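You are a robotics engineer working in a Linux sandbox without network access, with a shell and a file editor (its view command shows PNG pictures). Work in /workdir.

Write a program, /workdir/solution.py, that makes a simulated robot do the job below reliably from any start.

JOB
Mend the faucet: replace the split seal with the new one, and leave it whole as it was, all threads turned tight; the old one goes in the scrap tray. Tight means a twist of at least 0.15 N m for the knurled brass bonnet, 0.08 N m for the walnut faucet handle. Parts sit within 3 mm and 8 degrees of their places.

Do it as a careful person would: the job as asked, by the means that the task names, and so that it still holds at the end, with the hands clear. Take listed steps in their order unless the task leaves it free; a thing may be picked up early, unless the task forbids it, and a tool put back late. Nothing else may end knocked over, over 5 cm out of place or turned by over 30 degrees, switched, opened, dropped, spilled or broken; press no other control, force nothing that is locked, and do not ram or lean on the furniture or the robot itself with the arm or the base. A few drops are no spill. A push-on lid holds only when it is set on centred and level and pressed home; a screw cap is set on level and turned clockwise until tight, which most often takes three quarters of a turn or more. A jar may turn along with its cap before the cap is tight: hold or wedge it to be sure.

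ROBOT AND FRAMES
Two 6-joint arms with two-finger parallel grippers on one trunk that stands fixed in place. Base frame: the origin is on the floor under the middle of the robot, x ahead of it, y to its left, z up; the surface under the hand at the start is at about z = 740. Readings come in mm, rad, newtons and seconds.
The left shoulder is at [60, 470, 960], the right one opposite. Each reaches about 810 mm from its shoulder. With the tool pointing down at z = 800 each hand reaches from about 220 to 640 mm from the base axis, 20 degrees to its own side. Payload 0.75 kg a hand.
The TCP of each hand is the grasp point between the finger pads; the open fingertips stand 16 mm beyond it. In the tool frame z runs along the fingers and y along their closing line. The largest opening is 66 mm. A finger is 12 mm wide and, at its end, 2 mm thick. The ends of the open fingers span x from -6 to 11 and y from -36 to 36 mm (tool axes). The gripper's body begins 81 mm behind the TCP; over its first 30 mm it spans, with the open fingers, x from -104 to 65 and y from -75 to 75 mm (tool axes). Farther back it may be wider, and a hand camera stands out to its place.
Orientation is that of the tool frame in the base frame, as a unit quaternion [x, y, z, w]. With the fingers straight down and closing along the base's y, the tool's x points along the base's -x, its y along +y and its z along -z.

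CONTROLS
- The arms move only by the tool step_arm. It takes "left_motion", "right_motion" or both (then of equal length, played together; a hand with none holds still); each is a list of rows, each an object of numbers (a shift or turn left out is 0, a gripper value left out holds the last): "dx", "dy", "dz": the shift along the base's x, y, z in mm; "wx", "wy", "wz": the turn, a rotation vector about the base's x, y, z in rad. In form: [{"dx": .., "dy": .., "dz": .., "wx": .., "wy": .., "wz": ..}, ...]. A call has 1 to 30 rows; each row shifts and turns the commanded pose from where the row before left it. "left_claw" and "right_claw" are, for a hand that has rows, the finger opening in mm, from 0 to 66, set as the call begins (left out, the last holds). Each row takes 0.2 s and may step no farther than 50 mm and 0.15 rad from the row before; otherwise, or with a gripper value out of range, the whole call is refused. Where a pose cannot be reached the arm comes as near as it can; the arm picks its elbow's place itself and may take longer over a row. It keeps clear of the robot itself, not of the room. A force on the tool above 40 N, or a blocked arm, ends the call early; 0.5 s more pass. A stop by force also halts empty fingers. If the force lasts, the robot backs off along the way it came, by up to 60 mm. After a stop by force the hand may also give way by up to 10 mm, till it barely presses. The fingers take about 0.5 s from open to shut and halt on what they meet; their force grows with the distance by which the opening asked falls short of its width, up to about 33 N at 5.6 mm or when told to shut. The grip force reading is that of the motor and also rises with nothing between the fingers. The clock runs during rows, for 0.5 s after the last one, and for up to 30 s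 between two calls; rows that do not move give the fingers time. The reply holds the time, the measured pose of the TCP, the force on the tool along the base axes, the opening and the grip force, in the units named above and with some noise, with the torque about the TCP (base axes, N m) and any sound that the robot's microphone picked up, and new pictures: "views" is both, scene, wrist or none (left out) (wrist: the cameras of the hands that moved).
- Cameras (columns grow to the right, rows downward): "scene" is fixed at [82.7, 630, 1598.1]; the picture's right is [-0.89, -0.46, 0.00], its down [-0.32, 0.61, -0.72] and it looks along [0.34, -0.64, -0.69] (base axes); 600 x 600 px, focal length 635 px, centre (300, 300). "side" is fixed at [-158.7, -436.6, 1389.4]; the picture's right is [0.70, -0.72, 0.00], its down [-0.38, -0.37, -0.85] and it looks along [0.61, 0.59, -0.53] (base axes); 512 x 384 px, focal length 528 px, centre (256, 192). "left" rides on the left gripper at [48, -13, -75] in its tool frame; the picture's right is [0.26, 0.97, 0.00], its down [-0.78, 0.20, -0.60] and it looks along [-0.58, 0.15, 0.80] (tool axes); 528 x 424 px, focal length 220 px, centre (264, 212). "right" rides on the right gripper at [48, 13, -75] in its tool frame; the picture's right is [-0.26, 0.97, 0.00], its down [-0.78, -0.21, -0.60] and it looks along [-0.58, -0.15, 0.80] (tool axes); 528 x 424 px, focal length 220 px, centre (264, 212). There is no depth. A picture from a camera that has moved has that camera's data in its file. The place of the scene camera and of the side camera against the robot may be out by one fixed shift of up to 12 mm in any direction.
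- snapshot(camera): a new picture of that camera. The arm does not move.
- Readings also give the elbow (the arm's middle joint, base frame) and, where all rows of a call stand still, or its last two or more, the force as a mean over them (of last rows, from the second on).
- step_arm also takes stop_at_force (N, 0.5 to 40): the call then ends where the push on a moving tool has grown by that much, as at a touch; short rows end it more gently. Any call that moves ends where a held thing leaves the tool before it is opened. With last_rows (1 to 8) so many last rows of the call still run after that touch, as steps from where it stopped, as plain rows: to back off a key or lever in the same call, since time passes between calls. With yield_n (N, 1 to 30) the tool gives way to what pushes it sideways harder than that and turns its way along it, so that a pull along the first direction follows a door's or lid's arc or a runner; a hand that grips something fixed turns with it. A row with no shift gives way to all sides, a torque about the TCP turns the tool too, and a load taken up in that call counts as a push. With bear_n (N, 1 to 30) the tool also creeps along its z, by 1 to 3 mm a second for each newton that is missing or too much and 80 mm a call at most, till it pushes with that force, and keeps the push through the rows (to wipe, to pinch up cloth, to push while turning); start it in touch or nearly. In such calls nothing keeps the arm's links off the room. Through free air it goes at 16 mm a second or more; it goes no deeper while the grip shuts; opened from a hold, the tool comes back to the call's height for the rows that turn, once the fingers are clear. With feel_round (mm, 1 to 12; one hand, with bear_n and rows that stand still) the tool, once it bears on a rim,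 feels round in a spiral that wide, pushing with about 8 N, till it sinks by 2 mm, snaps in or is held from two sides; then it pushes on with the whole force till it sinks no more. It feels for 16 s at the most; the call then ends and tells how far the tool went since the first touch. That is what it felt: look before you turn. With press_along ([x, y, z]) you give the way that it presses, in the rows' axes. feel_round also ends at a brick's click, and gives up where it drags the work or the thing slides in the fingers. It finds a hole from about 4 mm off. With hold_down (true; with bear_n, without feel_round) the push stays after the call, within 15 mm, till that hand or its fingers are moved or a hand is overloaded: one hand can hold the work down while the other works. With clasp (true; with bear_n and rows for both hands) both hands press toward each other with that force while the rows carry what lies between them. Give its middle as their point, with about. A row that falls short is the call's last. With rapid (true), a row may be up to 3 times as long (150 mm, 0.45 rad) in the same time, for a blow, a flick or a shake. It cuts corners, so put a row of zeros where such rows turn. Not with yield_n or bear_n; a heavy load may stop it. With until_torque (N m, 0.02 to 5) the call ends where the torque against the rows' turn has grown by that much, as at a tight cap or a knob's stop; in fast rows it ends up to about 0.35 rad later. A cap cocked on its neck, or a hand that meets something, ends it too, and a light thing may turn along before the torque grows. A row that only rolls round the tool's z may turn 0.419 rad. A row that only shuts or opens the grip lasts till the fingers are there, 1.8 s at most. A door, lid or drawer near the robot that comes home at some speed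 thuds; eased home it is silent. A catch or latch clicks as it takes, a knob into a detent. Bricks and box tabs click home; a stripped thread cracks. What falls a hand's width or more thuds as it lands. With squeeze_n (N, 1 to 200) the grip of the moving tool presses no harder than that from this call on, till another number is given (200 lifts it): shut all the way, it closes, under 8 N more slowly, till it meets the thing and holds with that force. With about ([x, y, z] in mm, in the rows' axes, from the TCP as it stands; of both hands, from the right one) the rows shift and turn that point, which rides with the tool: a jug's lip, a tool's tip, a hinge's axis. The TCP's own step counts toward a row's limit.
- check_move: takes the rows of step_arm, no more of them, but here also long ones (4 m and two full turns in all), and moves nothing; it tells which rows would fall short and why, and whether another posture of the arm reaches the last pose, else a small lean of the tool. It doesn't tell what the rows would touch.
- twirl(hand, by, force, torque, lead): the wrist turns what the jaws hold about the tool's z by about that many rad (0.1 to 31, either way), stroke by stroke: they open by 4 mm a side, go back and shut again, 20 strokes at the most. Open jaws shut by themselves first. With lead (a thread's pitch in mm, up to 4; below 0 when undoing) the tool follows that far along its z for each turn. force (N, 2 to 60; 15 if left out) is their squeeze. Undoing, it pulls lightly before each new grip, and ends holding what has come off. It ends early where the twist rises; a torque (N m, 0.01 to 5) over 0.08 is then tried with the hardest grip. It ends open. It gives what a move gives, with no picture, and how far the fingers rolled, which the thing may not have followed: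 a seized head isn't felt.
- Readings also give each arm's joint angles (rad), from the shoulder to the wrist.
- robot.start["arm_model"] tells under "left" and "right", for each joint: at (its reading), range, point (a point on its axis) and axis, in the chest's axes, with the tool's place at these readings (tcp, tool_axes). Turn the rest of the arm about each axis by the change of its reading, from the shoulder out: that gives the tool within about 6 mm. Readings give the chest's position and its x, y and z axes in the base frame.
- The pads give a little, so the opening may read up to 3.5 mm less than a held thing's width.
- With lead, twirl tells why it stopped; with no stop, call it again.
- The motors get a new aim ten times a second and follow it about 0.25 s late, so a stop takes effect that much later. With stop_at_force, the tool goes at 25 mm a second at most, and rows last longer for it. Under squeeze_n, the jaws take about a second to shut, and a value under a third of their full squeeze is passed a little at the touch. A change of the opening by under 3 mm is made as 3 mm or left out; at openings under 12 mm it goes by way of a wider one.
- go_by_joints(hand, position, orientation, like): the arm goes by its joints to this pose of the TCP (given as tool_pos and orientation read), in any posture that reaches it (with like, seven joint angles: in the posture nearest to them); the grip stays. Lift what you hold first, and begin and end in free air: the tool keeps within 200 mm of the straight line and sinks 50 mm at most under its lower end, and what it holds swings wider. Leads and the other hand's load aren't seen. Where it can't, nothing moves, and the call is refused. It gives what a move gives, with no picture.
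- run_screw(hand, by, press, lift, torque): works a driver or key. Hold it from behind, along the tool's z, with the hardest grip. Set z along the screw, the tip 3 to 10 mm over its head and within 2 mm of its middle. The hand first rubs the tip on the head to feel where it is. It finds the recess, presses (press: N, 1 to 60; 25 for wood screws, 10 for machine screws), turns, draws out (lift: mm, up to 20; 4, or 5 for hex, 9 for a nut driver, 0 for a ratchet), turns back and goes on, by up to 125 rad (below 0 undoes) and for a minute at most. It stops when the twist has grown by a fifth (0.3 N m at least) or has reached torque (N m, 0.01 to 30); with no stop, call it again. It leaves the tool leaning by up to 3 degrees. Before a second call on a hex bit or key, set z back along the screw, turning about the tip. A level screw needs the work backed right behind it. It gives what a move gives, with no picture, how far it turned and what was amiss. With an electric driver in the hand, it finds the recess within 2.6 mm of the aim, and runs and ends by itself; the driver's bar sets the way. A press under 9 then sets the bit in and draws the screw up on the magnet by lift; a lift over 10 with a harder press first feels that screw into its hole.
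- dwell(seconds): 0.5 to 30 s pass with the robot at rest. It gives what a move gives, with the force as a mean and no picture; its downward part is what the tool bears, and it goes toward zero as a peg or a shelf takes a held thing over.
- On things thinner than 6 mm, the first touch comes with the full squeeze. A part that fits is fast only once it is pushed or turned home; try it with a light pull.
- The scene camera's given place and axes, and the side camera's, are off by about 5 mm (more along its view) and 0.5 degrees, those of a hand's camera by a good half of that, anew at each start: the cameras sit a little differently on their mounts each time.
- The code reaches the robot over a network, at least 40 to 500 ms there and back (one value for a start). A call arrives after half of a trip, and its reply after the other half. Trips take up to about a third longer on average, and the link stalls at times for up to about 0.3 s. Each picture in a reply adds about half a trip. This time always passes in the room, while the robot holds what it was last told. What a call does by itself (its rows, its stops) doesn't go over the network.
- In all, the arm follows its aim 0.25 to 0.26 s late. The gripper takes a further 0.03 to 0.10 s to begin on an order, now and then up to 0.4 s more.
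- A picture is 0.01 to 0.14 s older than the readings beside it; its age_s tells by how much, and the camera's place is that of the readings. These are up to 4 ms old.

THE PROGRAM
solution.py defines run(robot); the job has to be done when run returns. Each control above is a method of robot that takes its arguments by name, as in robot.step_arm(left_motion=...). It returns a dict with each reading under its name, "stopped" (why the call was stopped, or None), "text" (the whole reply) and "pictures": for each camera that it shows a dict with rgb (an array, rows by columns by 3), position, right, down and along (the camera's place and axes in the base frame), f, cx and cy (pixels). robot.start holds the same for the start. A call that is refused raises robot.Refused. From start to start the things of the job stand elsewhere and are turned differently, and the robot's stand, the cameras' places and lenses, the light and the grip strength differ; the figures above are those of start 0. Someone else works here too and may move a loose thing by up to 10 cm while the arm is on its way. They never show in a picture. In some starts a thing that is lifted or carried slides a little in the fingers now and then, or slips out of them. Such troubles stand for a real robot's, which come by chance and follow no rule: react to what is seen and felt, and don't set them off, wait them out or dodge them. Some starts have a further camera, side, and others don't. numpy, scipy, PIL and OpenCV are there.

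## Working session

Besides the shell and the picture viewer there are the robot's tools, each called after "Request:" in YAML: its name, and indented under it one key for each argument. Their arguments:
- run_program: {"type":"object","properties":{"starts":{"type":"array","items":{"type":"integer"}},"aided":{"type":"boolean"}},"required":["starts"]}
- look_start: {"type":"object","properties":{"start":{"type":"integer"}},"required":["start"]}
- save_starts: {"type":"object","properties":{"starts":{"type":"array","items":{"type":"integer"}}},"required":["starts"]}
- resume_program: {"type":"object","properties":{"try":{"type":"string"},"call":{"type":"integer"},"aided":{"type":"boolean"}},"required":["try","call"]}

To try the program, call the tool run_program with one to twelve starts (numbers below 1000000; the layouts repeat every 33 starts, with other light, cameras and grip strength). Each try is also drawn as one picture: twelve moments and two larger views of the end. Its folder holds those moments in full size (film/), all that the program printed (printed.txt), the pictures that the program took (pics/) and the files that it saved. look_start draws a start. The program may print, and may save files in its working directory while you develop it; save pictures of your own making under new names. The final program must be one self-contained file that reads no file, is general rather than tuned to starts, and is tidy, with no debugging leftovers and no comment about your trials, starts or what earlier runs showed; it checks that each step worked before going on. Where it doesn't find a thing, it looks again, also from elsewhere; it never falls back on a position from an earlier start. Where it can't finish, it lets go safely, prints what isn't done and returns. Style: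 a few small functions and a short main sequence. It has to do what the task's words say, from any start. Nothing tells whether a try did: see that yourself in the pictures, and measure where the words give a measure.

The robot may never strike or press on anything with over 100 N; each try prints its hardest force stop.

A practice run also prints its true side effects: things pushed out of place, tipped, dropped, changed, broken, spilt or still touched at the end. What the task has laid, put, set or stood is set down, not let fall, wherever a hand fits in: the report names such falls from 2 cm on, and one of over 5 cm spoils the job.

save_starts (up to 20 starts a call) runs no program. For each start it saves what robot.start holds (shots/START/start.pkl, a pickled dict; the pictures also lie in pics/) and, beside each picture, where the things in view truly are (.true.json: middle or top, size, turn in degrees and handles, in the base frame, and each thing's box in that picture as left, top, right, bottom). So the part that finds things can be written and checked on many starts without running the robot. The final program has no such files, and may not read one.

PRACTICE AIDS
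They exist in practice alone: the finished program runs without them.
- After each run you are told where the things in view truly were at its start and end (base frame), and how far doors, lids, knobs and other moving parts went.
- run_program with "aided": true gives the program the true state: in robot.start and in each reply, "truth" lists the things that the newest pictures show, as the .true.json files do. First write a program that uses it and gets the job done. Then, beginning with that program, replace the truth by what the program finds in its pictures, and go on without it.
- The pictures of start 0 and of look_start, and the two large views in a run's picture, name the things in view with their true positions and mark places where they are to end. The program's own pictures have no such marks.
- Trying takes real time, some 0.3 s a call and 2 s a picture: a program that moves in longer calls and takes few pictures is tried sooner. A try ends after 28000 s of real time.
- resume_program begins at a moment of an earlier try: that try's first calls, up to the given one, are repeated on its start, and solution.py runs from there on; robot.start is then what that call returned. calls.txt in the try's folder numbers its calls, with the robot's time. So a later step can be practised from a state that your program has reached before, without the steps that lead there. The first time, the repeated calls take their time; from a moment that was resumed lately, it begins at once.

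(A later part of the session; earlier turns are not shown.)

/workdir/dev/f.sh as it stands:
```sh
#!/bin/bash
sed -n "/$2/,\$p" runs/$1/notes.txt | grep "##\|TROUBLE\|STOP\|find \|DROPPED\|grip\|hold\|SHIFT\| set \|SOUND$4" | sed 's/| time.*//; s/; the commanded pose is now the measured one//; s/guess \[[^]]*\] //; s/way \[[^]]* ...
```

```bash
cd /workdir && cat src/50_table.py src/60_handling.py
```

```text
# ---------------------------------------------------------------- the table

CELL = 4.0
CELLS = grid(np.arange(-330, 261, CELL), np.arange(-520, 441, CELL), [0])[:, :, 0]
PLATE, PLATE_TOP, BOARD_TOP = on_plate(CELLS, 7), 7.5, 12.0
PLATE_MARKS = on_marks(CELLS, 8)
TRAY_HALF, TRAY_FLOOR, TRAY_RIM = np.array([60, 45]), 4.0, 26.0
DECK_FRONT, DECK_TOP = 116.0, 95.0  # the robot's own stand, before its shoulders and over the table
LEAFLET_TOP = 270.0
SURE = 0.3  # the least score of a fit that is believed
# Boxes (low corner, high corner, widens with the opening) that cover a hand, in the tool's frame.
HAND_BOXES = [((-7, -4, -5), (12, 4, TIP), 1), ((-18, -18, -50), (27, 18, -5), 1), ((-18, -38, -81), (20, 38, -50), 1),
              ((-28, -75, -112), (24, 75, -81), 0), ((-42, -40, -230), (42, 40, -112), 0),
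              ((-105, -25, -135), (-28, 25, -88), 0), ((20, -28, -92), (62, 28, -62), 0)]


def hand_points(width):
    points = []
    for low, high, widens in HAND_BOXES:
        spread = np.array([0, widens * width / 2, 0])
        sides = [np.linspace(a, b, int((b - a) / 13) + 2) for a, b in zip(low - spread, high + spread)]
        points.append(grid(*sides).reshape(-1, 3))
    return np.concatenate(points)


def rod_points(a, b, radius):
    way = unit(np.subtract(b, a))
    first = unit(np.cross(way, [0.1, 1, 0.1]))
    ring = circle(10) @ np.array([first, np.cross(way, first), way]) * radius
    return (np.linspace(a, b, int(norm(np.subtract(b, a)) / 7) + 2)[:, None] + ring).reshape(-1, 3)


def near(place, radius):
    return norm(CELLS[..., :2] - place[:2], axis=-1) < radius


def from_above(view, image, height):
    """The picture laid onto the cells of the table, at a height over them."""
    return sample(image, view.project(CELLS + [0, 0, height]), 0)


def mean_round(cells, outer, inner=-1):
    distance = norm(grid(*[np.arange(-9, 10) * CELL] * 2), axis=-1)
    ring = ((distance <= outer) & (distance > inner)).astype(np.float32)
    return cv2.filter2D(cells, -1, ring / ring.sum())


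def traces(view, part, height):
    """How much each cell looks as if the part rested on it and were that high."""
    like, around = likeness(view, part.colour), (part.radius + 17, part.radius + 8)
    low, high = [from_above(view, like, share * height) for share in (0.4, 0.9)]
    wood = mean_round(from_above(view, is_wood(tones(view)), 0.4 * height), *around)
    inside = np.minimum(mean_round(low, part.radius - 1), mean_round(high, part.radius - 1))
    patches = ndimage.label(inside > 0.15)[0]
    small = np.bincount(patches.ravel())[patches] * CELL ** 2 < 8 * part.radius * (part.height + 2 * part.radius)
    shown = ~behind_faucet(view.pose[:3, 3], CELLS + [0, 0, 0.9 * height]) & ~(PLATE_MARKS & (part.colour is WHITE))
    return inside * (1 - mean_round(high, *around)) * (0.3 + 0.7 * wood) * (small & shown)


def blue_and_wood(view, height):
    return [from_above(view, image, height) for image in (likeness(view, BLUE), is_wood(tones(view)))]


def find_tray(views):
    """The frame of the tray's floor, or None."""
    blue, wood = np.sum([blue_and_wood(view, 18) for view in views], 0)
    blue = (blue - 0.5 * wood) / np.maximum(blue + wood, 1)
    around, best = grid(*[np.arange(-20, 21) * CELL] * 2, [0])[:, :, 0], (0.6, None)
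    for angle in np.radians(range(0, 180, 6)):
        beyond = (np.abs(around @ turn([0, 0, angle]))[..., :2] - TRAY_HALF).max(-1)
        shape = (beyond < 0) - 0.5 * ((beyond > 2) & (beyond < 12))
        score = cv2.filter2D(blue, -1, (shape / (beyond < 0).sum()).astype(np.float32))
        if score.max() > best[0]:
            best = (score.max(), frame(turn([0, 0, angle]), CELLS.reshape(-1, 3)[score.argmax()] + [0, 0, TRAY_FLOOR]))
    note('tray', best[0], best[1] is not None and best[1][:2, 3], 'truly', true_at('scrap tray')) #D
    return best[1]


class Table:
    """What is known of the table: bare wood, the tray, the frames of loose parts, the heights of mounted ones."""

    def __init__(self, views, shoulder):
        self.deck = CELLS[..., 0] < shoulder[0] + DECK_FRONT
        self.votes, self.shunned = np.zeros(PLATE.shape), near(np.zeros(2), 105)
        self.places, self.lost, self.tray = {}, {}, find_tray(views)
        self.stem = {part: part.seat for part in (OLD_SEAL, RING, BONNET, HANDLE)}
        self.add(views)
        pale = ndimage.binary_closing(self.votes < 0, np.ones((7, 7))) & ~self.tray_cells(16)
        self.leaflet = ndimage.binary_opening(pale & (CELLS[..., 0] > 66) & (CELLS[..., 1] > -240), np.ones((10, 10)))

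    def add(self, views):
        """Each picture votes for the cells that show wood, and against those that show something pale."""
        for view in views:
            wood = is_wood(tones(view))
            self.votes += from_above(view, np.where(wood, 1, -1.0 * (tones(view)[..., 0] > -0.2)), 0)
        return views

    def bare(self):
        return ndimage.binary_opening(self.votes > 0.5, np.ones((3, 3))) & ~PLATE & ~self.leaflet & ~self.deck

    def top(self):
        """The cells that lie well within the table's edges."""
        patches = ndimage.label(self.bare())[0]
        largest = np.argwhere(patches == 1 + np.bincount(patches.ravel())[1:].argmax())
        hull = cv2.fillConvexPoly(np.zeros(PLATE.shape, np.uint8), cv2.convexHull(np.int32(largest[:, ::-1])), 1)
        return ndimage.binary_erosion(hull, iterations=2)

    def tray_cells(self, margin):
        if self.tray is None:
            return np.zeros(PLATE.shape, bool)
        return (np.abs(carry(inverse(self.tray), CELLS)[..., :2]) < TRAY_HALF + margin).all(-1)

    def floors(self, place):
        """The heights at which a part may rest at this place. What is not bare table may be the peg board."""
        if self.tray_cells(-8)[near(place, 4)].any():
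            return [TRAY_FLOOR]
        if on_plate(place):
            return [PLATE_TOP]
        return [0] if (self.bare() | PLATE)[near(place, 30)].mean() > 0.8 else [0, BOARD_TOP]

    def lose(self, part, place):
        """The part is not, or no longer, at this place, but it is likely to be near it."""
        self.places.pop(part, None)
        self.stem.pop(part, None)
        self.lost.setdefault(part, []).append(place * [1, 1, 0])

    def fit(self, views, part, place, any_way):
        """The score and frame of a part that rests near this place, standing or any way up."""
        rests = [T for z in self.floors(place) for T in part.rests(np.r_[place[:2], z])[:None if any_way else 1]]
        score, T = fit_resting(views, part, rests)
        note('find', part.name, 'guess', place[:2], 'score', score, part.middle(T), 'axis', T[:3, 2], 'truly', true_at(part)) #D
        return score, T

    def finds(self, views, part, any_way=False):
        """The frames of what looks like the part in these pictures, the likeliest first.

        The farther from where it was lost, and the oftener it was sought in vain at a spot, the better it has to show.
        """
        heights = [part.height] + [2 * part.radius] * any_way
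        maps = np.array([np.max([traces(view, part, height) for height in heights], 0) for view in views])
        likely = ndimage.binary_dilation(self.bare(), iterations=6) & ~PLATE | self.tray_cells(0)
        total = maps.sum(0) * np.maximum(likely, 0.5 * any_way) * (self.top() & ~self.leaflet)
        for other, T in self.places.items():
            total[near(other.middle(T), other.radius + 6)] = 0
        lost, fits = self.lost.get(part, []), []
        while total.max() > 0.08 and len(fits) < 3:
            guess = CELLS.reshape(-1, 3)[total.argmax()]
            score, T = self.fit([views[maps[:, near(guess, 8)].sum(1).argmax()]], part, guess, any_way)
            score *= 0.6 + 0.4 * max([0] + [1 - norm(guess - place) / 400 for place in lost[:1]])
            score *= 0.8 ** sum(norm((part.middle(T) - place)[:2]) < 15 for place in lost[1:])
            fits.append((score, total.max(), T))
            total[near(guess, 20) | near(part.middle(T), (part.radius + 0.5 * part.height) * any_way)] = 0
        return [T for score, _, T in sorted(fits, key=lambda fit: -fit[0] * fit[1] ** 0.3) if score > 0.8 * SURE]

    def confirm(self, view, part):
        """See whether a part is about where it is thought to be. Notes its frame and gives by how much it is off."""
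        was = self.places[part]
        score, T = fit_resting([view], part, [was])
        off = norm(part.middle(T) - part.middle(was)) if score > SURE * (1 if was[2, 2] > 0.9 else 0.6) else np.inf
        note('find', part.name, 'guess', part.middle(was)[:2], 'score', score, part.middle(T), 'axis', T[:3, 2], 'truly', true_at(part)) #D
        self.places[part] = T
        if off > 15:
            self.lose(part, part.middle(was))
        return off

    def obstacles(self, but=None):
        """Points on all that a hand must not meet, but for the part that it is to take.

        What is not wood is taken as low. Close to that part it may be the part itself, and is only shunned.
        """
        covered, heights, floor = ~self.bare() & ~PLATE & ~self.tray_cells(16), np.full(PLATE.shape, 30.0), 0
        for part, T in self.places.items():
            covered &= ~near(part.middle(T), 22)
            if part is but:
                floor = T[2, 3] - part.depth(np.arccos(T[2, 2].clip(-1, 1)))
                heights[near(part.middle(T), 50 + 0.3 * part.height)] = floor - 6
        covered = ndimage.binary_opening(covered, np.ones((2, 2)))
        heights[self.leaflet] = np.minimum(np.cumsum(self.leaflet, 0) * CELL * 2.8, LEAFLET_TOP)[self.leaflet]
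        heights[self.deck] = DECK_TOP
        points = [CELLS[self.tray_cells(2) & ~self.tray_cells(-6)] + [0, 0, z] for z in (TRAY_RIM / 2, TRAY_RIM)]
        points += [rod_points(*rod) for rod in FAUCET_RODS[:2] + FAUCET_RODS[4:] + [((0, 0, 80), (0, 0, STEM_TOP), 11)]]
        parts = [(part, frame(np.eye(3), [0, 0, z])) for part, z in self.stem.items()] + list(self.places.items())
        points += [rod_points(T[:3, 3], carry(T, [0, 0, p.height]), p.radius) for p, T in parts if p is not but]
        points = np.concatenate(points + [CELLS[on_plate(CELLS, -2)] + [0, 0, 3]])
        return cKDTree(np.r_[points[points[:, 2] > floor + 1], np.c_[CELLS[covered][:, :2], heights[covered]]])


# ---------------------------------------------------------------- choosing poses

YAWS = np.linspace(-2.8, 2.8, 17)
ANY_TILT = (0, 0.12, -0.12, 0.25, -0.25, 0.38, -0.38, 0.5, 0.6, 0.7, -0.5, -0.6)
ASKEW = (1.05, np.inf)  # how askew to a part's axis the fingers may be: so as to stand it up, and if need be


def ways_to_take(arm, part, T, tilts, askew=np.inf):
    """The choices (effort, pose, tool's point) for taking a part at T, with the fingers at most so askew to its axis.

    A lying part is taken across its axis, at any place along it.
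    """
    lean, axis = np.arccos(T[2, 2].clip(-1, 1)), turn([0, 0, -arm.bearing(T[:3, 3])]) @ T[:3, 2]
    grips = [(yaw, lean, 7 * (lean > 2)) for yaw in YAWS]
    if np.sin(lean) > 0.5:
        grips = [(np.arctan2(way * axis[1], way * axis[0]), -way * lean, lower)
                 for way in (1, -1) for lower in np.arange(0, 0.7 * part.level, 15)]
    return [(25 * abs(tilt - lean) + 2 * abs(yaw) + 0.3 * lower,
             np.r_[T[:3, 3], yaw, tilt], part.point(tilt, lean, lower))
            for tilt in tilts for yaw, lean, lower in grips if abs(tilt - lean) < askew]


def ways_to_leave(arm, place, leans, best=0.0, yaws=YAWS):
    """The choices for setting the held part down at a place, leaning by one of these angles more than is best."""
    return [(60 * abs(lean - best) + 2 * abs(yaw),
             np.r_[place + [0, 0, arm.held.depth(lean)], yaw, arm.upright + lean], arm.point)
            for lean in np.add(leans, best) for yaw in yaws if abs(arm.upright + lean) < 1.3]


def plan(arm, choices, obstacles, width=50):
    """The easiest of the choices that the hand can come down to, clear of all things. Gives (pose, point) or None."""
    best, hand = (np.inf, None), hand_points(width)
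    for effort, pose, point in sorted(choices, key=lambda choice: choice[0]):
        if effort >= best[0]:
            break
        points = carry(arm.frame_of(pose, point), hand)
        gaps = obstacles.query(np.r_[points, points + [0, 0, 50]], distance_upper_bound=25)[0]
        gap = min(gaps.min(), points[hand[:, 2] < -55, 2].min(), 25)
        cost, beyond = effort + 1.5 * (25 - gap), np.r_[8 * unit(pose[:2] - arm.shoulder()[:2]), 0, 0, 0]
        margins = beyond, beyond + 50 * UP, -beyond - 12 * UP
        if gap > 6 and cost < best[0] and all(arm.reaches(pose + margin, point) for margin in margins):
            best = (cost, (pose.copy(), point))
    return best[1]


def free_spots(table, arm, next_arm):
    """Bare spots near the faucet that both arms reach, the handiest first."""
    gap = ndimage.distance_transform_edt(table.bare() & ~table.tray_cells(4)) * CELL
    cost = 0.25 * norm(CELLS, axis=-1) + 1.5 * np.maximum(60 - gap, 0) + np.maximum(CELLS[..., 0], 0)
    cost[(gap < 24) | table.shunned] = np.inf
    for part, T in table.places.items():
        away = norm((CELLS - part.middle(T))[..., :2], axis=-1) - 0.3 * part.height * (T[2, 2] < 0.5)
        cost += np.maximum(95 - away, 0) + np.where(away < 42, np.inf, 0)
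    for user in (arm, next_arm):
        reach = norm(CELLS[..., :2] - user.shoulder()[:2], axis=-1)
        cost += np.maximum(reach - (500 if arm is next_arm else 570), 0) + np.maximum(340 - reach, 0)
    spots = []
    while len(spots) < 18 and np.isfinite(cost.min()):
        spots.append(CELLS.reshape(-1, 3)[cost.argmin()])
        cost[near(spots[-1], 20 + 2 * len(spots))] = np.inf
    return spots


def handovers(table, arm, next_arm, tilts):
    """Spots for the held part, each with the choices for leaving it and for taking it again.

    It is to stand if it can. Else it is to lie so that the next grip is better for standing it up, or lie anyhow.
    """
    part, spots = arm.held, free_spots(table, arm, next_arm)
    leaning = np.arange(-5, 6) / 5 * part.lean
    for leans, spot in product(([0], leaning), spots):
        yield spot, ways_to_leave(arm, spot, leans), ways_to_take(next_arm, part, frame(np.eye(3), spot), tilts)
    lying = -np.sign(arm.upright) * (np.pi / 2 - part.slope)
    for askew, spot, yaw in product(ASKEW, spots, sorted(YAWS[::2], key=abs)):
        T = frame(turn([0, 0, arm.bearing(spot) + yaw]) @ turn([0, -lying, 0]), spot + [0, 0, part.depth(lying)])
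        yield spot, ways_to_leave(arm, spot, leaning, lying, [yaw]), ways_to_take(next_arm, part, T, ANY_TILT, askew)


# ---------------------------------------------------------------- getting about

class Job:
    """Both arms, the one of them that is at work, and the table."""

    def __init__(self, robot):
        self.left, self.right, self.table = Arm(robot, "left"), Arm(robot, "right"), None
        self.arm = self.left

    def other(self, arm):
        return self.right if arm is self.left else self.left
< truncated lines 279-313 >
...p.r_[arm.shoulder()[:2] + [200, -70 * arm.side], 300, 0, 0])


def use(job, arm):
    """Hand the work to an arm. The other one gets out of its way."""
    if job.arm is not arm:
        rest(job)
        job.arm = arm
    if arm.finger_view is None:
        tag('survey') #D
        job.table.add(calibrate(arm))


def seek(job, name, find):
    """Look from one place after another till find(pictures) gives something."""
    lookouts = (380, 1.1, 0), (260, 1.3, 0), (330, 0.5, 0), (500, 1.1, 1.6), (500, 0.6, -1.6), (300, -0.2, 0)
    tag('seek ' + name) #D
    for arm in [job.arm] if job.arm.held else [job.arm, job.other(job.arm)]:
        for reach, bearing, yaw in lookouts:
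            use(job, arm)
            if not arm.held:
                arm.claw(60)
                arm.point = FINGERTIPS
            place = arm.shoulder() + turn([0, 0, -bearing * arm.side]) @ [reach, 0, 20]
            travel(job, within_reach(arm, [*place, yaw * arm.side, 0]))
            found = find(job.table.add([arm.look()]))
            if found is not None:
                return found
    raise Trouble("the %s is nowhere to be seen" % name)


def examine(job, part, T):
    """Look closely from two sides at what seems to be a lost part. Gives its frame, or None."""
    table, views = job.table, []
    arm, place = job.nearest(T)[0], part.middle(T) * [1, 1, 0]
    use(job, arm)
    tag('examine ' + part.name) #D
    arm.claw(60)
    arm.point = FINGERTIPS
    for side in (-1, 1):
        choices = [(0.3 * z + 9 * abs(yaw - side) + 25 * abs(tilt), np.r_[place + [0, 0, z], yaw, tilt], FINGERTIPS)
                   for z in (part.height + 45, 125, 165, 230) for yaw in YAWS for tilt in (0, 0.3, 0.6)]
        choice = plan(arm, choices, table.obstacles(), 60)
        if choice:
            travel(job, choice[0])
            views.append(arm.look())
    score, T = table.fit(views, part, place, any_way=True) if views else (0, None)
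    if score > SURE:
        return T
    table.lose(part, place)
    return None


def locate(job, part):
    """The frame of a loose part, which is sought if it is not known."""
    def find(views):
        examined = (examine(job, part, T) for T in job.table.finds(views, part, any_way=True))
        return next((T for T in examined if T is not None), None)
    if part not in job.table.places:
        job.table.places[part] = seek(job, part.name, find)
    return job.table.places[part]


# ---------------------------------------------------------------- taking and leaving

def grip(arm, part, T):
    """Shut the fingers on a part at the frame T."""
    arm.claw(0, part.force)
    arm.work_with(T)
    note('grip', part.name, 'point', arm.point, 'upright', arm.upright, 'truly', true_at(part)) #D
    if not part.fills(arm.width):
        raise Trouble("the fingers missed the " + part.name)


def check_hold(arm):
    """See how far the part has slid in the fingers, and work with that from now on. Gives the picture.

    Only the washers, which the very fingertips hold, and parts taken lying are likely to tip in them as well.
    """
    part, view = arm.held, arm.look()
    squash = min(1.0, (arm.width + 1) / (2 * part.radius))
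    guess = arm.tool(view.q) @ frame(DOWN @ turn([0, arm.upright, 0]) * [1, squash, 1], arm.point)
    score, T = fit_part([view], part, guess, part.spread(0.8, 2.5) * [1, 0.5, 1, 1, 1, 1])
    _D = np.linalg.inv(guess) @ T; note('hold', part.name, score, _D[:3, 3], 'at', T[:3, 3], 'truly', true_at(part)) #D
    if not part.torque or abs(arm.upright) > 0.75:
        other, tipped = fit_part([view], part, guess, part.spread(2, 3, 0.2) * [1, 0.2, 1, 0.1, 1, 1])
        if other > 1.12 * score:
            score, T = other, tipped
            note('SHIFTED', score, T[:3, 2], T[:3, 3]) #D
    if not part.fills(arm.width) or score < 0.5 * SURE:
        raise Trouble("the %s does not show in the fingers" % part.name)
    arm.work_with(arm.tool(arm.q) @ inverse(arm.tool(view.q)) @ T)
    return view


def let_go(arm, opening, lift=48):
    """Open the fingers and lift them off the part."""
    arm.ease()
    arm.claw(opening)
    arm.held = None
    arm.move(within_reach(arm, arm.pose(arm.goal) + lift * UP))


def sight(job, part, allowed):
    """See the part's frame. It may be no farther than allowed from where it was thought to be."""
    if job.table.confirm(*job.table.add([job.arm.look()]), part) > allowed:
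        raise Trouble("the %s is not where it was" % part.name)
    return job.table.places[part]


def choose_grip(job, part, arm, tilts):
    """The arm, pose and tool's point for taking a loose part: this arm at one of the tilts if it can, else any."""
    table, T = job.table, locate(job, part)
    wanted = (ASKEW[0], arm, tilts if T[2, 2] > 0.9 else ANY_TILT)
    for askew, arm, tilts in [wanted, *product(ASKEW, job.nearest(T), [ANY_TILT])]:
        if arm.finger_view is None:
            use(job, arm)
        choice = plan(arm, ways_to_take(arm, part, T, tilts, askew), table.obstacles(but=part), part.opening)
        if choice:
            return arm, *choice
    table.lose(part, part.middle(T))
    raise Trouble("no hand gets at the " + part.name)


def pick_up(job, part, arm, pose, point):
    """Take a loose part from the table."""
    table = job.table
    use(job, arm)
    tag('pick ' + part.name) #D
    arm.claw(part.opening)
    arm.point = point
    travel(job, pose + 50 * UP)
    pose[:3] = sight(job, part, 15)[:3, 3]
    arm.approach(pose, 0.9, 0.9)
    T = sight(job, part, 3.5)
    table.lose(part, part.middle(T))
    grip(arm, part, T)
    arm.held, table.lost[part] = part, []
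    table.votes[near(part.middle(T), 24) & (T[2, 3] < 1)] = 2
    arm.move(arm.pose(arm.goal) + 30 * UP)
    check_hold(arm)


def lower(job, place, choices, still_free):
    """Set the held part down at a place by touch, after still_free(picture) has had a last look at that.

    Gives by how much the part leant when it was let go.
    """
    arm, part = job.arm, job.arm.held
    choice = plan(arm, choices, job.table.obstacles(), part.opening)
    if not choice:
        raise Trouble("the %s hand cannot set the %s down there" % (arm.hand, part.name))
    pose = choice[0]
    for over in (np.r_[place + [0, 0, 110], pose[3], pose[4].clip(0, 0.3)], pose + 30 * UP):
        travel(job, within_reach(arm, over))
        if not still_free(check_hold(arm)):
            raise Trouble("the place for the %s has changed" % part.name)
    lean = pose[4] - arm.upright
    pose[2] = place[2] + part.depth(lean)
    arm.approach(pose + 7 * UP, 2.5, 2.5)
    for depth in range(2, 24, 3):
        if arm.move(pose - depth * UP)[2] < -1.5:
            break
    note('set', part.name, arm.pose(), 'upright', arm.upright, 'truly', true_at(part)) #D
    let_go(arm, part.opening)
    job.table.places[part] = frame(np.eye(3), place)
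    job.table.confirm(arm.look(), part)
    return lean


def set_down(job, next_arm, tilts):
    """Leave the held part on the table, where the next arm can take it at one of these tilts."""
    arm, table, part, obstacles = job.arm, job.table, job.arm.held, job.table.obstacles()
    tag('set ' + part.name) #D
    for spot, leaves, takes in handovers(table, arm, next_arm, tilts):
        if plan(arm, leaves, obstacles, part.opening) and plan(next_arm, takes, obstacles, part.opening):
            break
    else:
        raise Trouble("there is no room on the table for the " + part.name)

    def still_free(view):
        covered = from_above(view, ~is_wood(tones(view)), 0)[near(spot, 18)].mean()
        note('covered', covered) #D
        if covered > 0.25 and arm.pose()[2] > 80 and abs(arm.upright) < 0.75:
            table.votes[near(spot, 26)] = -9
            return False
        return True
    try:
        lean = lower(job, spot, leaves, still_free)
    except Trouble:
        table.shunned |= near(spot, 25)
        raise
    if abs(lean) > 0.3 or abs(arm.upright) > 0.8:
        table.lose(part, spot)


def fetch(job, part, arm, tilts):
    """Get a part into this hand at one of the tilts, by way of the table if it has to change hands or grip."""
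    for _ in range(10):
        if part in job.table.stem:
            take_off(job, part)
        elif job.arm.held is not part:
            pick_up(job, part, *choose_grip(job, part, arm, tilts))
        elif job.arm is arm and min(tilts) - 0.04 < arm.upright < max(tilts) + 0.04:
            return
        else:
            set_down(job, arm, tilts)
    raise Trouble("the %s does not come into the %s hand" % (part.name, arm.hand))


# ---------------------------------------------------------------- on the stem

def stance(arm, part):
    """The least tilt at which the hand can work a part on the stem, and how far it can then turn it each way."""
    for tilt, span in [(0, 1.6), (0.15, 1.0), (0.25, 0.9), (0.35, 0.8), (0.45, 0.8)]:
        yaws = (-span, span) if part.torque else (0,)
        if all(arm.reaches((0, 0, STEM_TOP + 18, yaw, tilt), part.point(tilt), 0.78) for yaw in yaws):
            return tilt, span
    raise Trouble("the faucet is out of reach")


def see_on_stem(job, part):
    """Make sure that the part is on the stem, and correct its height if that is far off."""
    arm, stem, view = job.left, job.table.stem, job.left.look()
    learn_from(arm, view)
    fits = [fit_part([view], part, frame(np.eye(3), [0, 0, z]), part.spread(0.6, 2.5, 0.02 if z == part.seat else 0.12))
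            for z in np.arange(part.seat, part.entry - 1, 7.0)]
    score, T = max(fits, key=lambda fit: fit[0] * (1.3 if fit[1][2, 3] < part.seat + 6 else 1))
    note('on stem', part.name, np.array([f[0] * 100 for f in fits]), T[:3, 3], 'thought', stem[part], 'truly', true_at(part)) #D
    if score < SURE:
        job.table.lose(part, np.zeros(3))
        raise Trouble("the %s is not on the stem" % part.name)
    if abs(T[2, 3] - stem[part]) > 6:
        stem[part] = max(T[2, 3], part.seat)


def reach_for(job, part):
    """Bring the open left hand over a part on the stem."""
    arm = job.left
    use(job, arm)
    tilt = stance(arm, part)[0]
    note('stance', *stance(arm, part)) #D
    arm.claw(part.opening)
    arm.point = part.point(tilt)
    travel(job, np.array([0, 0, min(job.table.stem[part] + 45, STEM_TOP + 18), 0, tilt]))
    see_on_stem(job, part)


def grip_on_stem(job, part, yaw):
    """Bring the open fingers round a part on the stem, and shut them."""
    arm = job.left
    pose = np.array([0, 0, job.table.stem[part], yaw, stance(arm, part)[0]])
    arm.point = part.point(pose[4])
    arm.approach(pose, *((2, 1.5) if part.torque else (1.2, 0.7)))
    if not part.torque: arm.look() #D
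    grip(arm, part, frame(np.eye(3), pose[:3]))


def slide(arm, end, most, wiggles=0):
    """Take the gripped part along the stem to a height, with at most that force. Tells whether it got there."""
    pose = arm.pose(arm.goal) * [0, 0, 1, 1, 0] + [0, 0, 0, 0, arm.upright]
    way = np.sign(end - arm.pose()[2])
    while way * (end - arm.pose()[2]) > 0:
        pose[2] += 5 * way
        lag = way * arm.move(pose)[2]
        pose[:2] = np.clip(pose[:2] - 0.4 * arm.pose()[:2], -4, 4)
        while (-way * arm.push > most or lag > 17) and way * (end - arm.pose()[2]) > 0:
            if not wiggles:
                return False
            note('WIGGLE') #D
            wiggles, most = wiggles - 1, most + 2.5
            wiggle = [pose + np.r_[1.3 * c[:2], 0, -0.033 * i, 0] for i, c in enumerate(circle(6))]
            pose[3] -= 0.2
            lag = way * arm.move(*wiggle, pose)[2]
    return True


def stroke(job, part, yaw, pull, torque):
    """Turn the gripped part to a yaw, pulling or pushing by so many mm, till the twist grows by the torque."""
    arm, stem = job.left, job.table.stem
    start = np.r_[0, 0, stem[part] + pull, arm.pose()[3], arm.upright]
    end = start + (yaw - start[3]) * np.array([0, 0, PITCH / (2 * np.pi), 1, 0])
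    arm.move(start)
    arm.move(end, until_torque=torque)
    stem[part] = np.clip(stem[part] + (arm.pose()[3] - start[3]) * PITCH / (2 * np.pi), part.seat, part.seat + THREAD)
    note('stroke', part.name, start[3], arm.pose()[3], 'height', stem[part], 'truly', true_at(part)) #D


def unscrew(job, part):
    """Turn a part back, stroke by stroke, till it comes up with the hand."""
    arm, stem, span = job.left, job.table.stem, stance(job.left, part)[1]
    for _ in range(int(18 / span)):
        grip_on_stem(job, part, -span)
        last = stem[part] + span * PITCH / np.pi > part.seat + THREAD - 0.6
        stroke(job, part, span, 8 * last, 0.2 if stem[part] > part.seat + 0.1 else 0.6)
        if (last or arm.stopped) and slide(arm, stem[part] + 9, 17):
            return
        let_go(arm, part.opening, 9)
    raise Trouble("the %s does not come loose" % part.name)


def tighten(job, part):
    """Screw the gripped part down, stroke by stroke, till the wrist feels more than the twist that it needs."""
    arm, span = job.left, stance(job.left, part)[1]
    tag('screw ' + part.name) #D
    for _ in range(int(20 / span)):
        stroke(job, part, -span, -2.5, part.torque)
        for _ in range(7 if arm.stopped else 0):
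            if arm.pose(arm.goal)[3] < -span - 0.2:
                break
            arm.move((0, 0, job.table.stem[part], arm.pose(arm.goal)[3] - 0.07, arm.upright))
            if arm.twist > part.torque + 0.16:
                if job.table.stem[part] < part.seat + 1.5:
                    arm.move(arm.pose(arm.goal) - [0, 0, 0, 0.1, 0])
                    return
                note('TIGHT TOO SOON') #D
                break
        let_go(arm, part.opening, 9)
        grip_on_stem(job, part, span)
    raise Trouble("the %s does not get tight" % part.name)


def take_off(job, part):
    """Take the topmost part off the stem."""
    arm = job.left
    tag('take ' + part.name) #D
    reach_for(job, part)
    if part.torque:
        unscrew(job, part)
    else:
        grip_on_stem(job, part, 0)
    if not slide(arm, STEM_TOP + 8, 14, 4) or not part.fills(arm.width):
        raise Trouble("the %s sticks on the stem" % part.name)
    arm.held = part
    del job.table.stem[part]
    check_hold(arm)


def put_on(job, part):
    """Bring the held part over the stem and slide it down. Tells whether it went; if not, it is lifted off again."""
    arm, end = job.left, part.seat + THREAD * bool(part.torque)
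    tag('put ' + part.name) #D
    travel(job, np.array([0, 0, STEM_TOP + 14, 0, arm.upright]))
    learn_from(arm, check_hold(arm))
    for _ in range(3):
        point = arm.point
        arm.approach(np.array([0, 0, part.entry + 4, 0, arm.upright]), 0.6, 1.5)
        check_hold(arm)
        if norm((arm.point - point) * [1, 1, 0.3]) < 0.6:
            break
    if not slide(arm, end + 2.5, 9, 4):
        arm.look() #D
        arm.ease()
        slide(arm, STEM_TOP + 8, 14, 4)
        return False
    arm.held, job.table.stem[part] = None, end
    return True
```

```bash
cd /workdir && cat src/70_main.py
```

```text
# ---------------------------------------------------------------- the steps of the job

def survey(job):
    """Find the faucet, the tray and the new seal."""
    tag('survey') #D
    job.right.jump([250, -400, 304, 0, 0])
    job.left.jump([280, 170, 324, 0.3, 0])
    first = find_faucet(job.left, job.right)
    views = calibrate(job.left) + [first]
    job.table = Table(views, job.left.shoulder())
    for T in job.table.finds(views, NEW_SEAL)[:1]:
        job.table.places[NEW_SEAL] = T


def mounting_tilts(job, part):
    tilt = stance(job.left, part)[0]
    return [tilt] if part.torque else [tilt, tilt + 0.1, tilt + 0.2]


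def park(job, part):
    """Take a part off the faucet and stand it on the table."""
    if part in job.table.stem:
        take_off(job, part)
    if job.arm.held is part:
        set_down(job, job.left, mounting_tilts(job, part))
    locate(job, part)


def discard(job, part):
    """Take a part off the faucet and lay it in the tray."""
    table = job.table
    if table.tray is None:
        table.tray = seek(job, "tray", find_tray)
    place = table.tray[:3, 3]
    choices = ways_to_take(job.left, part, table.tray, ANY_TILT[:8])
    reached = plan(job.left, choices, table.obstacles(but=part), part.opening)
    fetch(job, part, job.left if reached else job.right, ANY_TILT)
    tag('discard') #D

    def still_there(view):
        blue, wood = [cells[near(place, 30)].mean() for cells in blue_and_wood(view, TRAY_FLOOR)]
        note('blue', blue, wood, 'truly', true_at('scrap tray')) #D
        if job.arm.pose()[2] > 80 or blue < 0.3 or wood > 0.03:
            table.tray = find_tray([view])
        return table.tray is not None and norm(table.tray[:3, 3] - place) < 18
    lower(job, place, ways_to_leave(job.arm, place, np.subtract(ANY_TILT, job.arm.upright)), still_there)
    if not (still_there(job.arm.look()) and table.tray_cells(-4)[near(part.middle(locate(job, part)), 5)].all()):
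        raise Trouble("the %s does not lie in the tray" % part.name)


def mount(job, part):
    """Put a part on the faucet, turn it tight if it has a thread, and see that it sits at its place."""
    arm, stem = job.left, job.table.stem
    if part in stem:
        reach_for(job, part)
        grip_on_stem(job, part, 0)
    else:
        fetch(job, part, arm, mounting_tilts(job, part))
        if not put_on(job, part):
            set_down(job, arm, mounting_tilts(job, part))
            job.table.lose(part, arm.pose()[:3])
            raise Trouble("the %s does not go down the stem" % part.name)
    if part.torque:
        slide(arm, stem[part], 7)
        tighten(job, part)
    elif slide(arm, part.seat + 2.5, 9, 4):
        slide(arm, part.seat - 3, 9)
        stem[part] = part.seat
    let_go(arm, part.opening)
    tag('on ' + part.name) #D
    see_on_stem(job, part)
    if stem[part] > part.seat + 1.5:
        raise Trouble("the %s does not sit at its place" % part.name)


def regroup(job):
    """After a step went wrong: note a part that has slipped out, and free the fingers if they hold none."""
    arm = job.arm
    if arm.held and not arm.held.fills(arm.width):
        if norm(arm.pose()[:2]) < 6:
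            job.table.stem[arm.held] = arm.held.seat + THREAD * bool(arm.held.torque)
        else:
            job.table.lose(arm.held, arm.pose()[:3])
        arm.held = None
    if not arm.held:
        let_go(arm, max(arm.width + 12, 38) if arm.width < 36 else arm.width, 30)


def works(step, *arguments):
    try:
        step(*arguments)
    except Trouble as trouble:
        print("Trouble:", trouble)
        note('TROUBLE', trouble, 'truly', true_at(arguments[-1]) if isinstance(arguments[-1], Part) else '') #D
        return False
    return True


def persist(job, step, part, tries=8):
    """Try a step till it works. Tells whether it did."""
    ready = True
    for _ in range(tries):
        if ready and works(step, job, part):
            return True
        ready = works(regroup, job)
    return False


def withdraw(job):
    """Set down what a hand still holds, and take the hands clear."""
    if job.arm.held:
        works(set_down, job, job.arm, ANY_TILT)
    works(rest, job)


STEPS = [(park, HANDLE), (park, BONNET), (park, RING), (discard, OLD_SEAL),
         (mount, NEW_SEAL), (mount, RING), (mount, BONNET), (mount, HANDLE)]


def run(robot):
    job, undone = Job(robot), list(STEPS)
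    if works(survey, job):
        for step, part in STEPS:
            if persist(job, step, part):
                undone.remove((step, part))
            elif step is not discard or part in job.table.stem or job.arm.held:
                break
        withdraw(job)
    names = ["%s the %s" % (step.__name__, part.name) for step, part in undone]
    print("Not done: %s." % ", ".join(names) if undone else "The faucet is mended.")
```

```bash
cd /workdir && sed -n 1,55p src/60_handling.py
```

```text
# ---------------------------------------------------------------- getting about

class Job:
    """Both arms, the one of them that is at work, and the table."""

    def __init__(self, robot):
        self.left, self.right, self.table = Arm(robot, "left"), Arm(robot, "right"), None
        self.arm = self.left

    def other(self, arm):
        return self.right if arm is self.left else self.left

    def nearest(self, T):
        return sorted((self.left, self.right), key=lambda arm: norm(arm.shoulder() - T[:3, 3]))


def within_reach(arm, pose):
    """The pose, drawn toward the middle of the arm's reach as far as it has to be."""
    pose = np.array(pose, float)
    for _ in range(60):
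        way = pose[:2] - arm.shoulder()[:2]
        outward = np.r_[6 * unit(way) * np.sign(norm(way) - 380), 0, 0, 0]
        if arm.reaches(pose + outward):
            break
        pose = (pose - outward) * [1, 1, 1, 0.99, 0.98]
    return pose


def travel(job, pose):
    """Go to a pose. Unless it is close by, the way leads over the faucet, and over the leaflet if that is near."""
    arm, table = job.arm, job.table
    corners = [arm.pose(arm.goal), pose]
    if norm((pose - corners[0])[:2]) > 25 or abs(pose - corners[0])[3] > 0.5:
        tops = [STEM_TOP] + [z + part.height for part, z in table.stem.items()]
        tops += [LEAFLET_TOP for between in np.linspace(*corners, 8) if table.leaflet[near(between, 45)].any()]
        height = max(tops) + 20 + max(TIP - arm.point[2], 0)
        corners[1:1] = [p + max(height - p[2], 0) * UP for p in corners]
    way = [between for a, b in zip(corners, corners[1:])
           for between in np.linspace(a, b, int(max(norm((b - a)[:3]) / 45, abs(b - a)[3] / 0.26)) + 2)[1:]]
    arm.move(*[within_reach(arm, between) for between in way[:-1]], pose)


def rest(job):
    arm = job.arm
    arm.point = FINGERTIPS
    travel(job, np.r_[arm.shoulder()[:2] + [200, -70 * arm.side], 300, 0, 0])


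def use(job, arm):
    """Hand the work to an arm. The other one gets out of its way."""
    if job.arm is not arm:
        rest(job)
        job.arm = arm
```

```bash
cd /workdir && dev/f.sh 032_start86 'on bonnet' 60; echo; cat dev/e13.py
```

```text
514 ## on bonnet t=987
515 ## pick handle t=987
518 find handle score 0.31 [-201.7 -11.2 15.6] axis [-1. 0.1 0.1] truly [-201. -10. -10.] tilt 85
526 find handle score 0.28 [-205.5 -10. 16. ] axis [-1. 0.1 0.1] truly [-201. -10. -10.] tilt 85
526 TROUBLE the handle is not where it was truly [-201. -10. -10.] tilt 85
529 ## pick handle t=1008
532 find handle score 0.25 [-185.7 -10.8 14.1] axis [-1. 0.1 0.1] truly [-201. -10. -10.] tilt 85
532 TROUBLE the handle is not where it was truly [-201. -10. -10.] tilt 85
535 ## seek handle t=1016
538 find handle score 0.61 [-201.1 -10.1 15.1] axis [-1. 0.1 0.1] truly [-201. -10. -10.] tilt 85
538 find handle score 0.35 [-254.5 -40.2 27.9] axis [-0.2 1. 0.1] truly [-201. -10. -10.] tilt 85
538 find handle score 0.38 [-263. -150.8 15. ] axis [-0.6 -0.8 0.1] truly [-201. -10. -10.] tilt 85
538 ## examine handle t=1021
543 find handle score 0.57 [-201.7 -9.5 15.6] axis [-1. 0.1 0.1] truly [-201. -10. -10.] tilt 85
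543 ## pick handle t=1042
546 find handle score 0.25 [-188.8 -10.7 14.3] axis [-1. 0.1 0.1] truly [-201. -10. -10.] tilt 85
551 find handle score 0.28 [-192.2 -12.7 14.9] axis [-1. 0.1 0.1] truly [-201. -10. -10.] tilt 85
551 TROUBLE the handle is not where it was truly [-201. -10. -10.] tilt 85
554 ## pick handle t=1060
557 find handle score 0.20 [-182.6 -10. 14.2] axis [-1. 0. 0.1] truly [-201. -10. -10.] tilt 85
562 find handle score 0.26 [-185.3 -15. 13.7] axis [-1. 0.2 0.1] truly [-201. -10. -10.] tilt 85
562 TROUBLE the handle is not where it was truly [-201. -10. -10.] tilt 85
565 ## pick handle t=1073
568 find handle score 0.18 [-168.2 -8.9 12.3] axis [-1. -0. 0.1] truly [-201. -10. -10.] tilt 85
568 TROUBLE the handle is not where it was truly [-201. -10. -10.] tilt 85
571 ## seek handle t=1080
574 find handle score 0.60 [-201.7 -10. 15.1] axis [-1. 0.1 0.1] truly [-201. -10. -10.] tilt 85
574 find handle score 0.36 [-253.6 -40.6 15.8] axis [-0.1 1. 0.1] truly [-201. -10. -10.] tilt 85
574 find handle score 0.38 [-253.8 -156.3 14.8] axis [-0. -1. 0.1] truly [-201. -10. -10.] tilt 85
574 ## examine handle t=1086
579 find handle score 0.56 [-201.7 -9.6 15.6] axis [-1. 0.1 0.1] truly [-201. -10. -10.] tilt 85
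579 ## pick handle t=1106
582 find handle score 0.24 [-188.4 -10.6 14.4] axis [-1. 0.1 0.1] truly [-201. -10. -10.] tilt 85
587 find handle score 0.28 [-191.9 -12.3 14.7] axis [-1. 0.1 0.1] truly [-201. -10. -10.] tilt 85
587 TROUBLE the handle is not where it was truly [-201. -10. -10.] tilt 85
590 ## pick handle t=1124
593 find handle score 0.19 [-174.6 -18.4 12.9] axis [-1. 0.2 0.1] truly [-201. -10. -10.] tilt 85
593 TROUBLE the handle is not where it was truly [-201. -10. -10.] tilt 85
596 ## seek handle t=1132
599 find handle score 0.60 [-201.2 -10.2 14.4] axis [-1. 0.1 0.1] truly [-201. -10. -10.] tilt 85
599 find handle score 0.35 [-254.2 -39.7 27.9] axis [-0.2 1. 0.1] truly [-201. -10. -10.] tilt 85
599 find handle score 0.38 [-253.2 -156.2 14.8] axis [-0. -1. 0.1] truly [-201. -10. -10.] tilt 85
599 ## examine handle t=1137
604 find handle score 0.58 [-201.6 -9.7 15.6] axis [-1. 0.1 0.1] truly [-201. -10. -10.] tilt 85
604 ## pick handle t=1157
607 find handle score 0.25 [-185.2 -10.9 14.1] axis [-1. 0. 0.1] truly [-201. -10. -10.] tilt 85
607 TROUBLE the handle is not where it was truly [-201. -10. -10.] tilt 85
611 ## end t=1174


# parts are toppled from low down, to practise standing them up
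_set_down, _survey, _DROP = set_down, survey, {}
def survey(job):
    _DROP['rnd'] = np.random.default_rng(int(job.left.robot.start['pictures']['left']['rgb'].sum()))
    _DROP['todo'] = [HANDLE, BONNET]
    _survey(job)
def set_down(job, next_arm, tilts):
    arm, rnd = job.arm, _DROP['rnd']
    if arm.held in _DROP['todo']:
        _DROP['todo'].remove(arm.held)
        spots = free_spots(job.table, arm, arm)
        for _ in range(60):
            spot = spots[rnd.integers(8)]
            lean = rnd.choice([-1, 1]) * (0.5 if arm.held is HANDLE else 1.0)
            c = plan(arm, ways_to_leave(arm, spot + [0, 0, 14], [lean], 0, [rnd.uniform(-2.5, 2.5)]), job.table.obstacles(), 50)
            if c:
                travel(job, within_reach(arm, np.r_[spot + [0, 0, 110], c[0][3], 0.2]))
                travel(job, c[0])
                arm.claw(arm.held.opening); arm.move(within_reach(arm, c[0] + 60 * UP)); arm.claw(0)
                note('DROPPED', arm.held.name, 'at', arm.pose())
                raise Trouble('INJECTED topple of the ' + arm.held.name)
    _set_down(job, next_arm, tilts)
```

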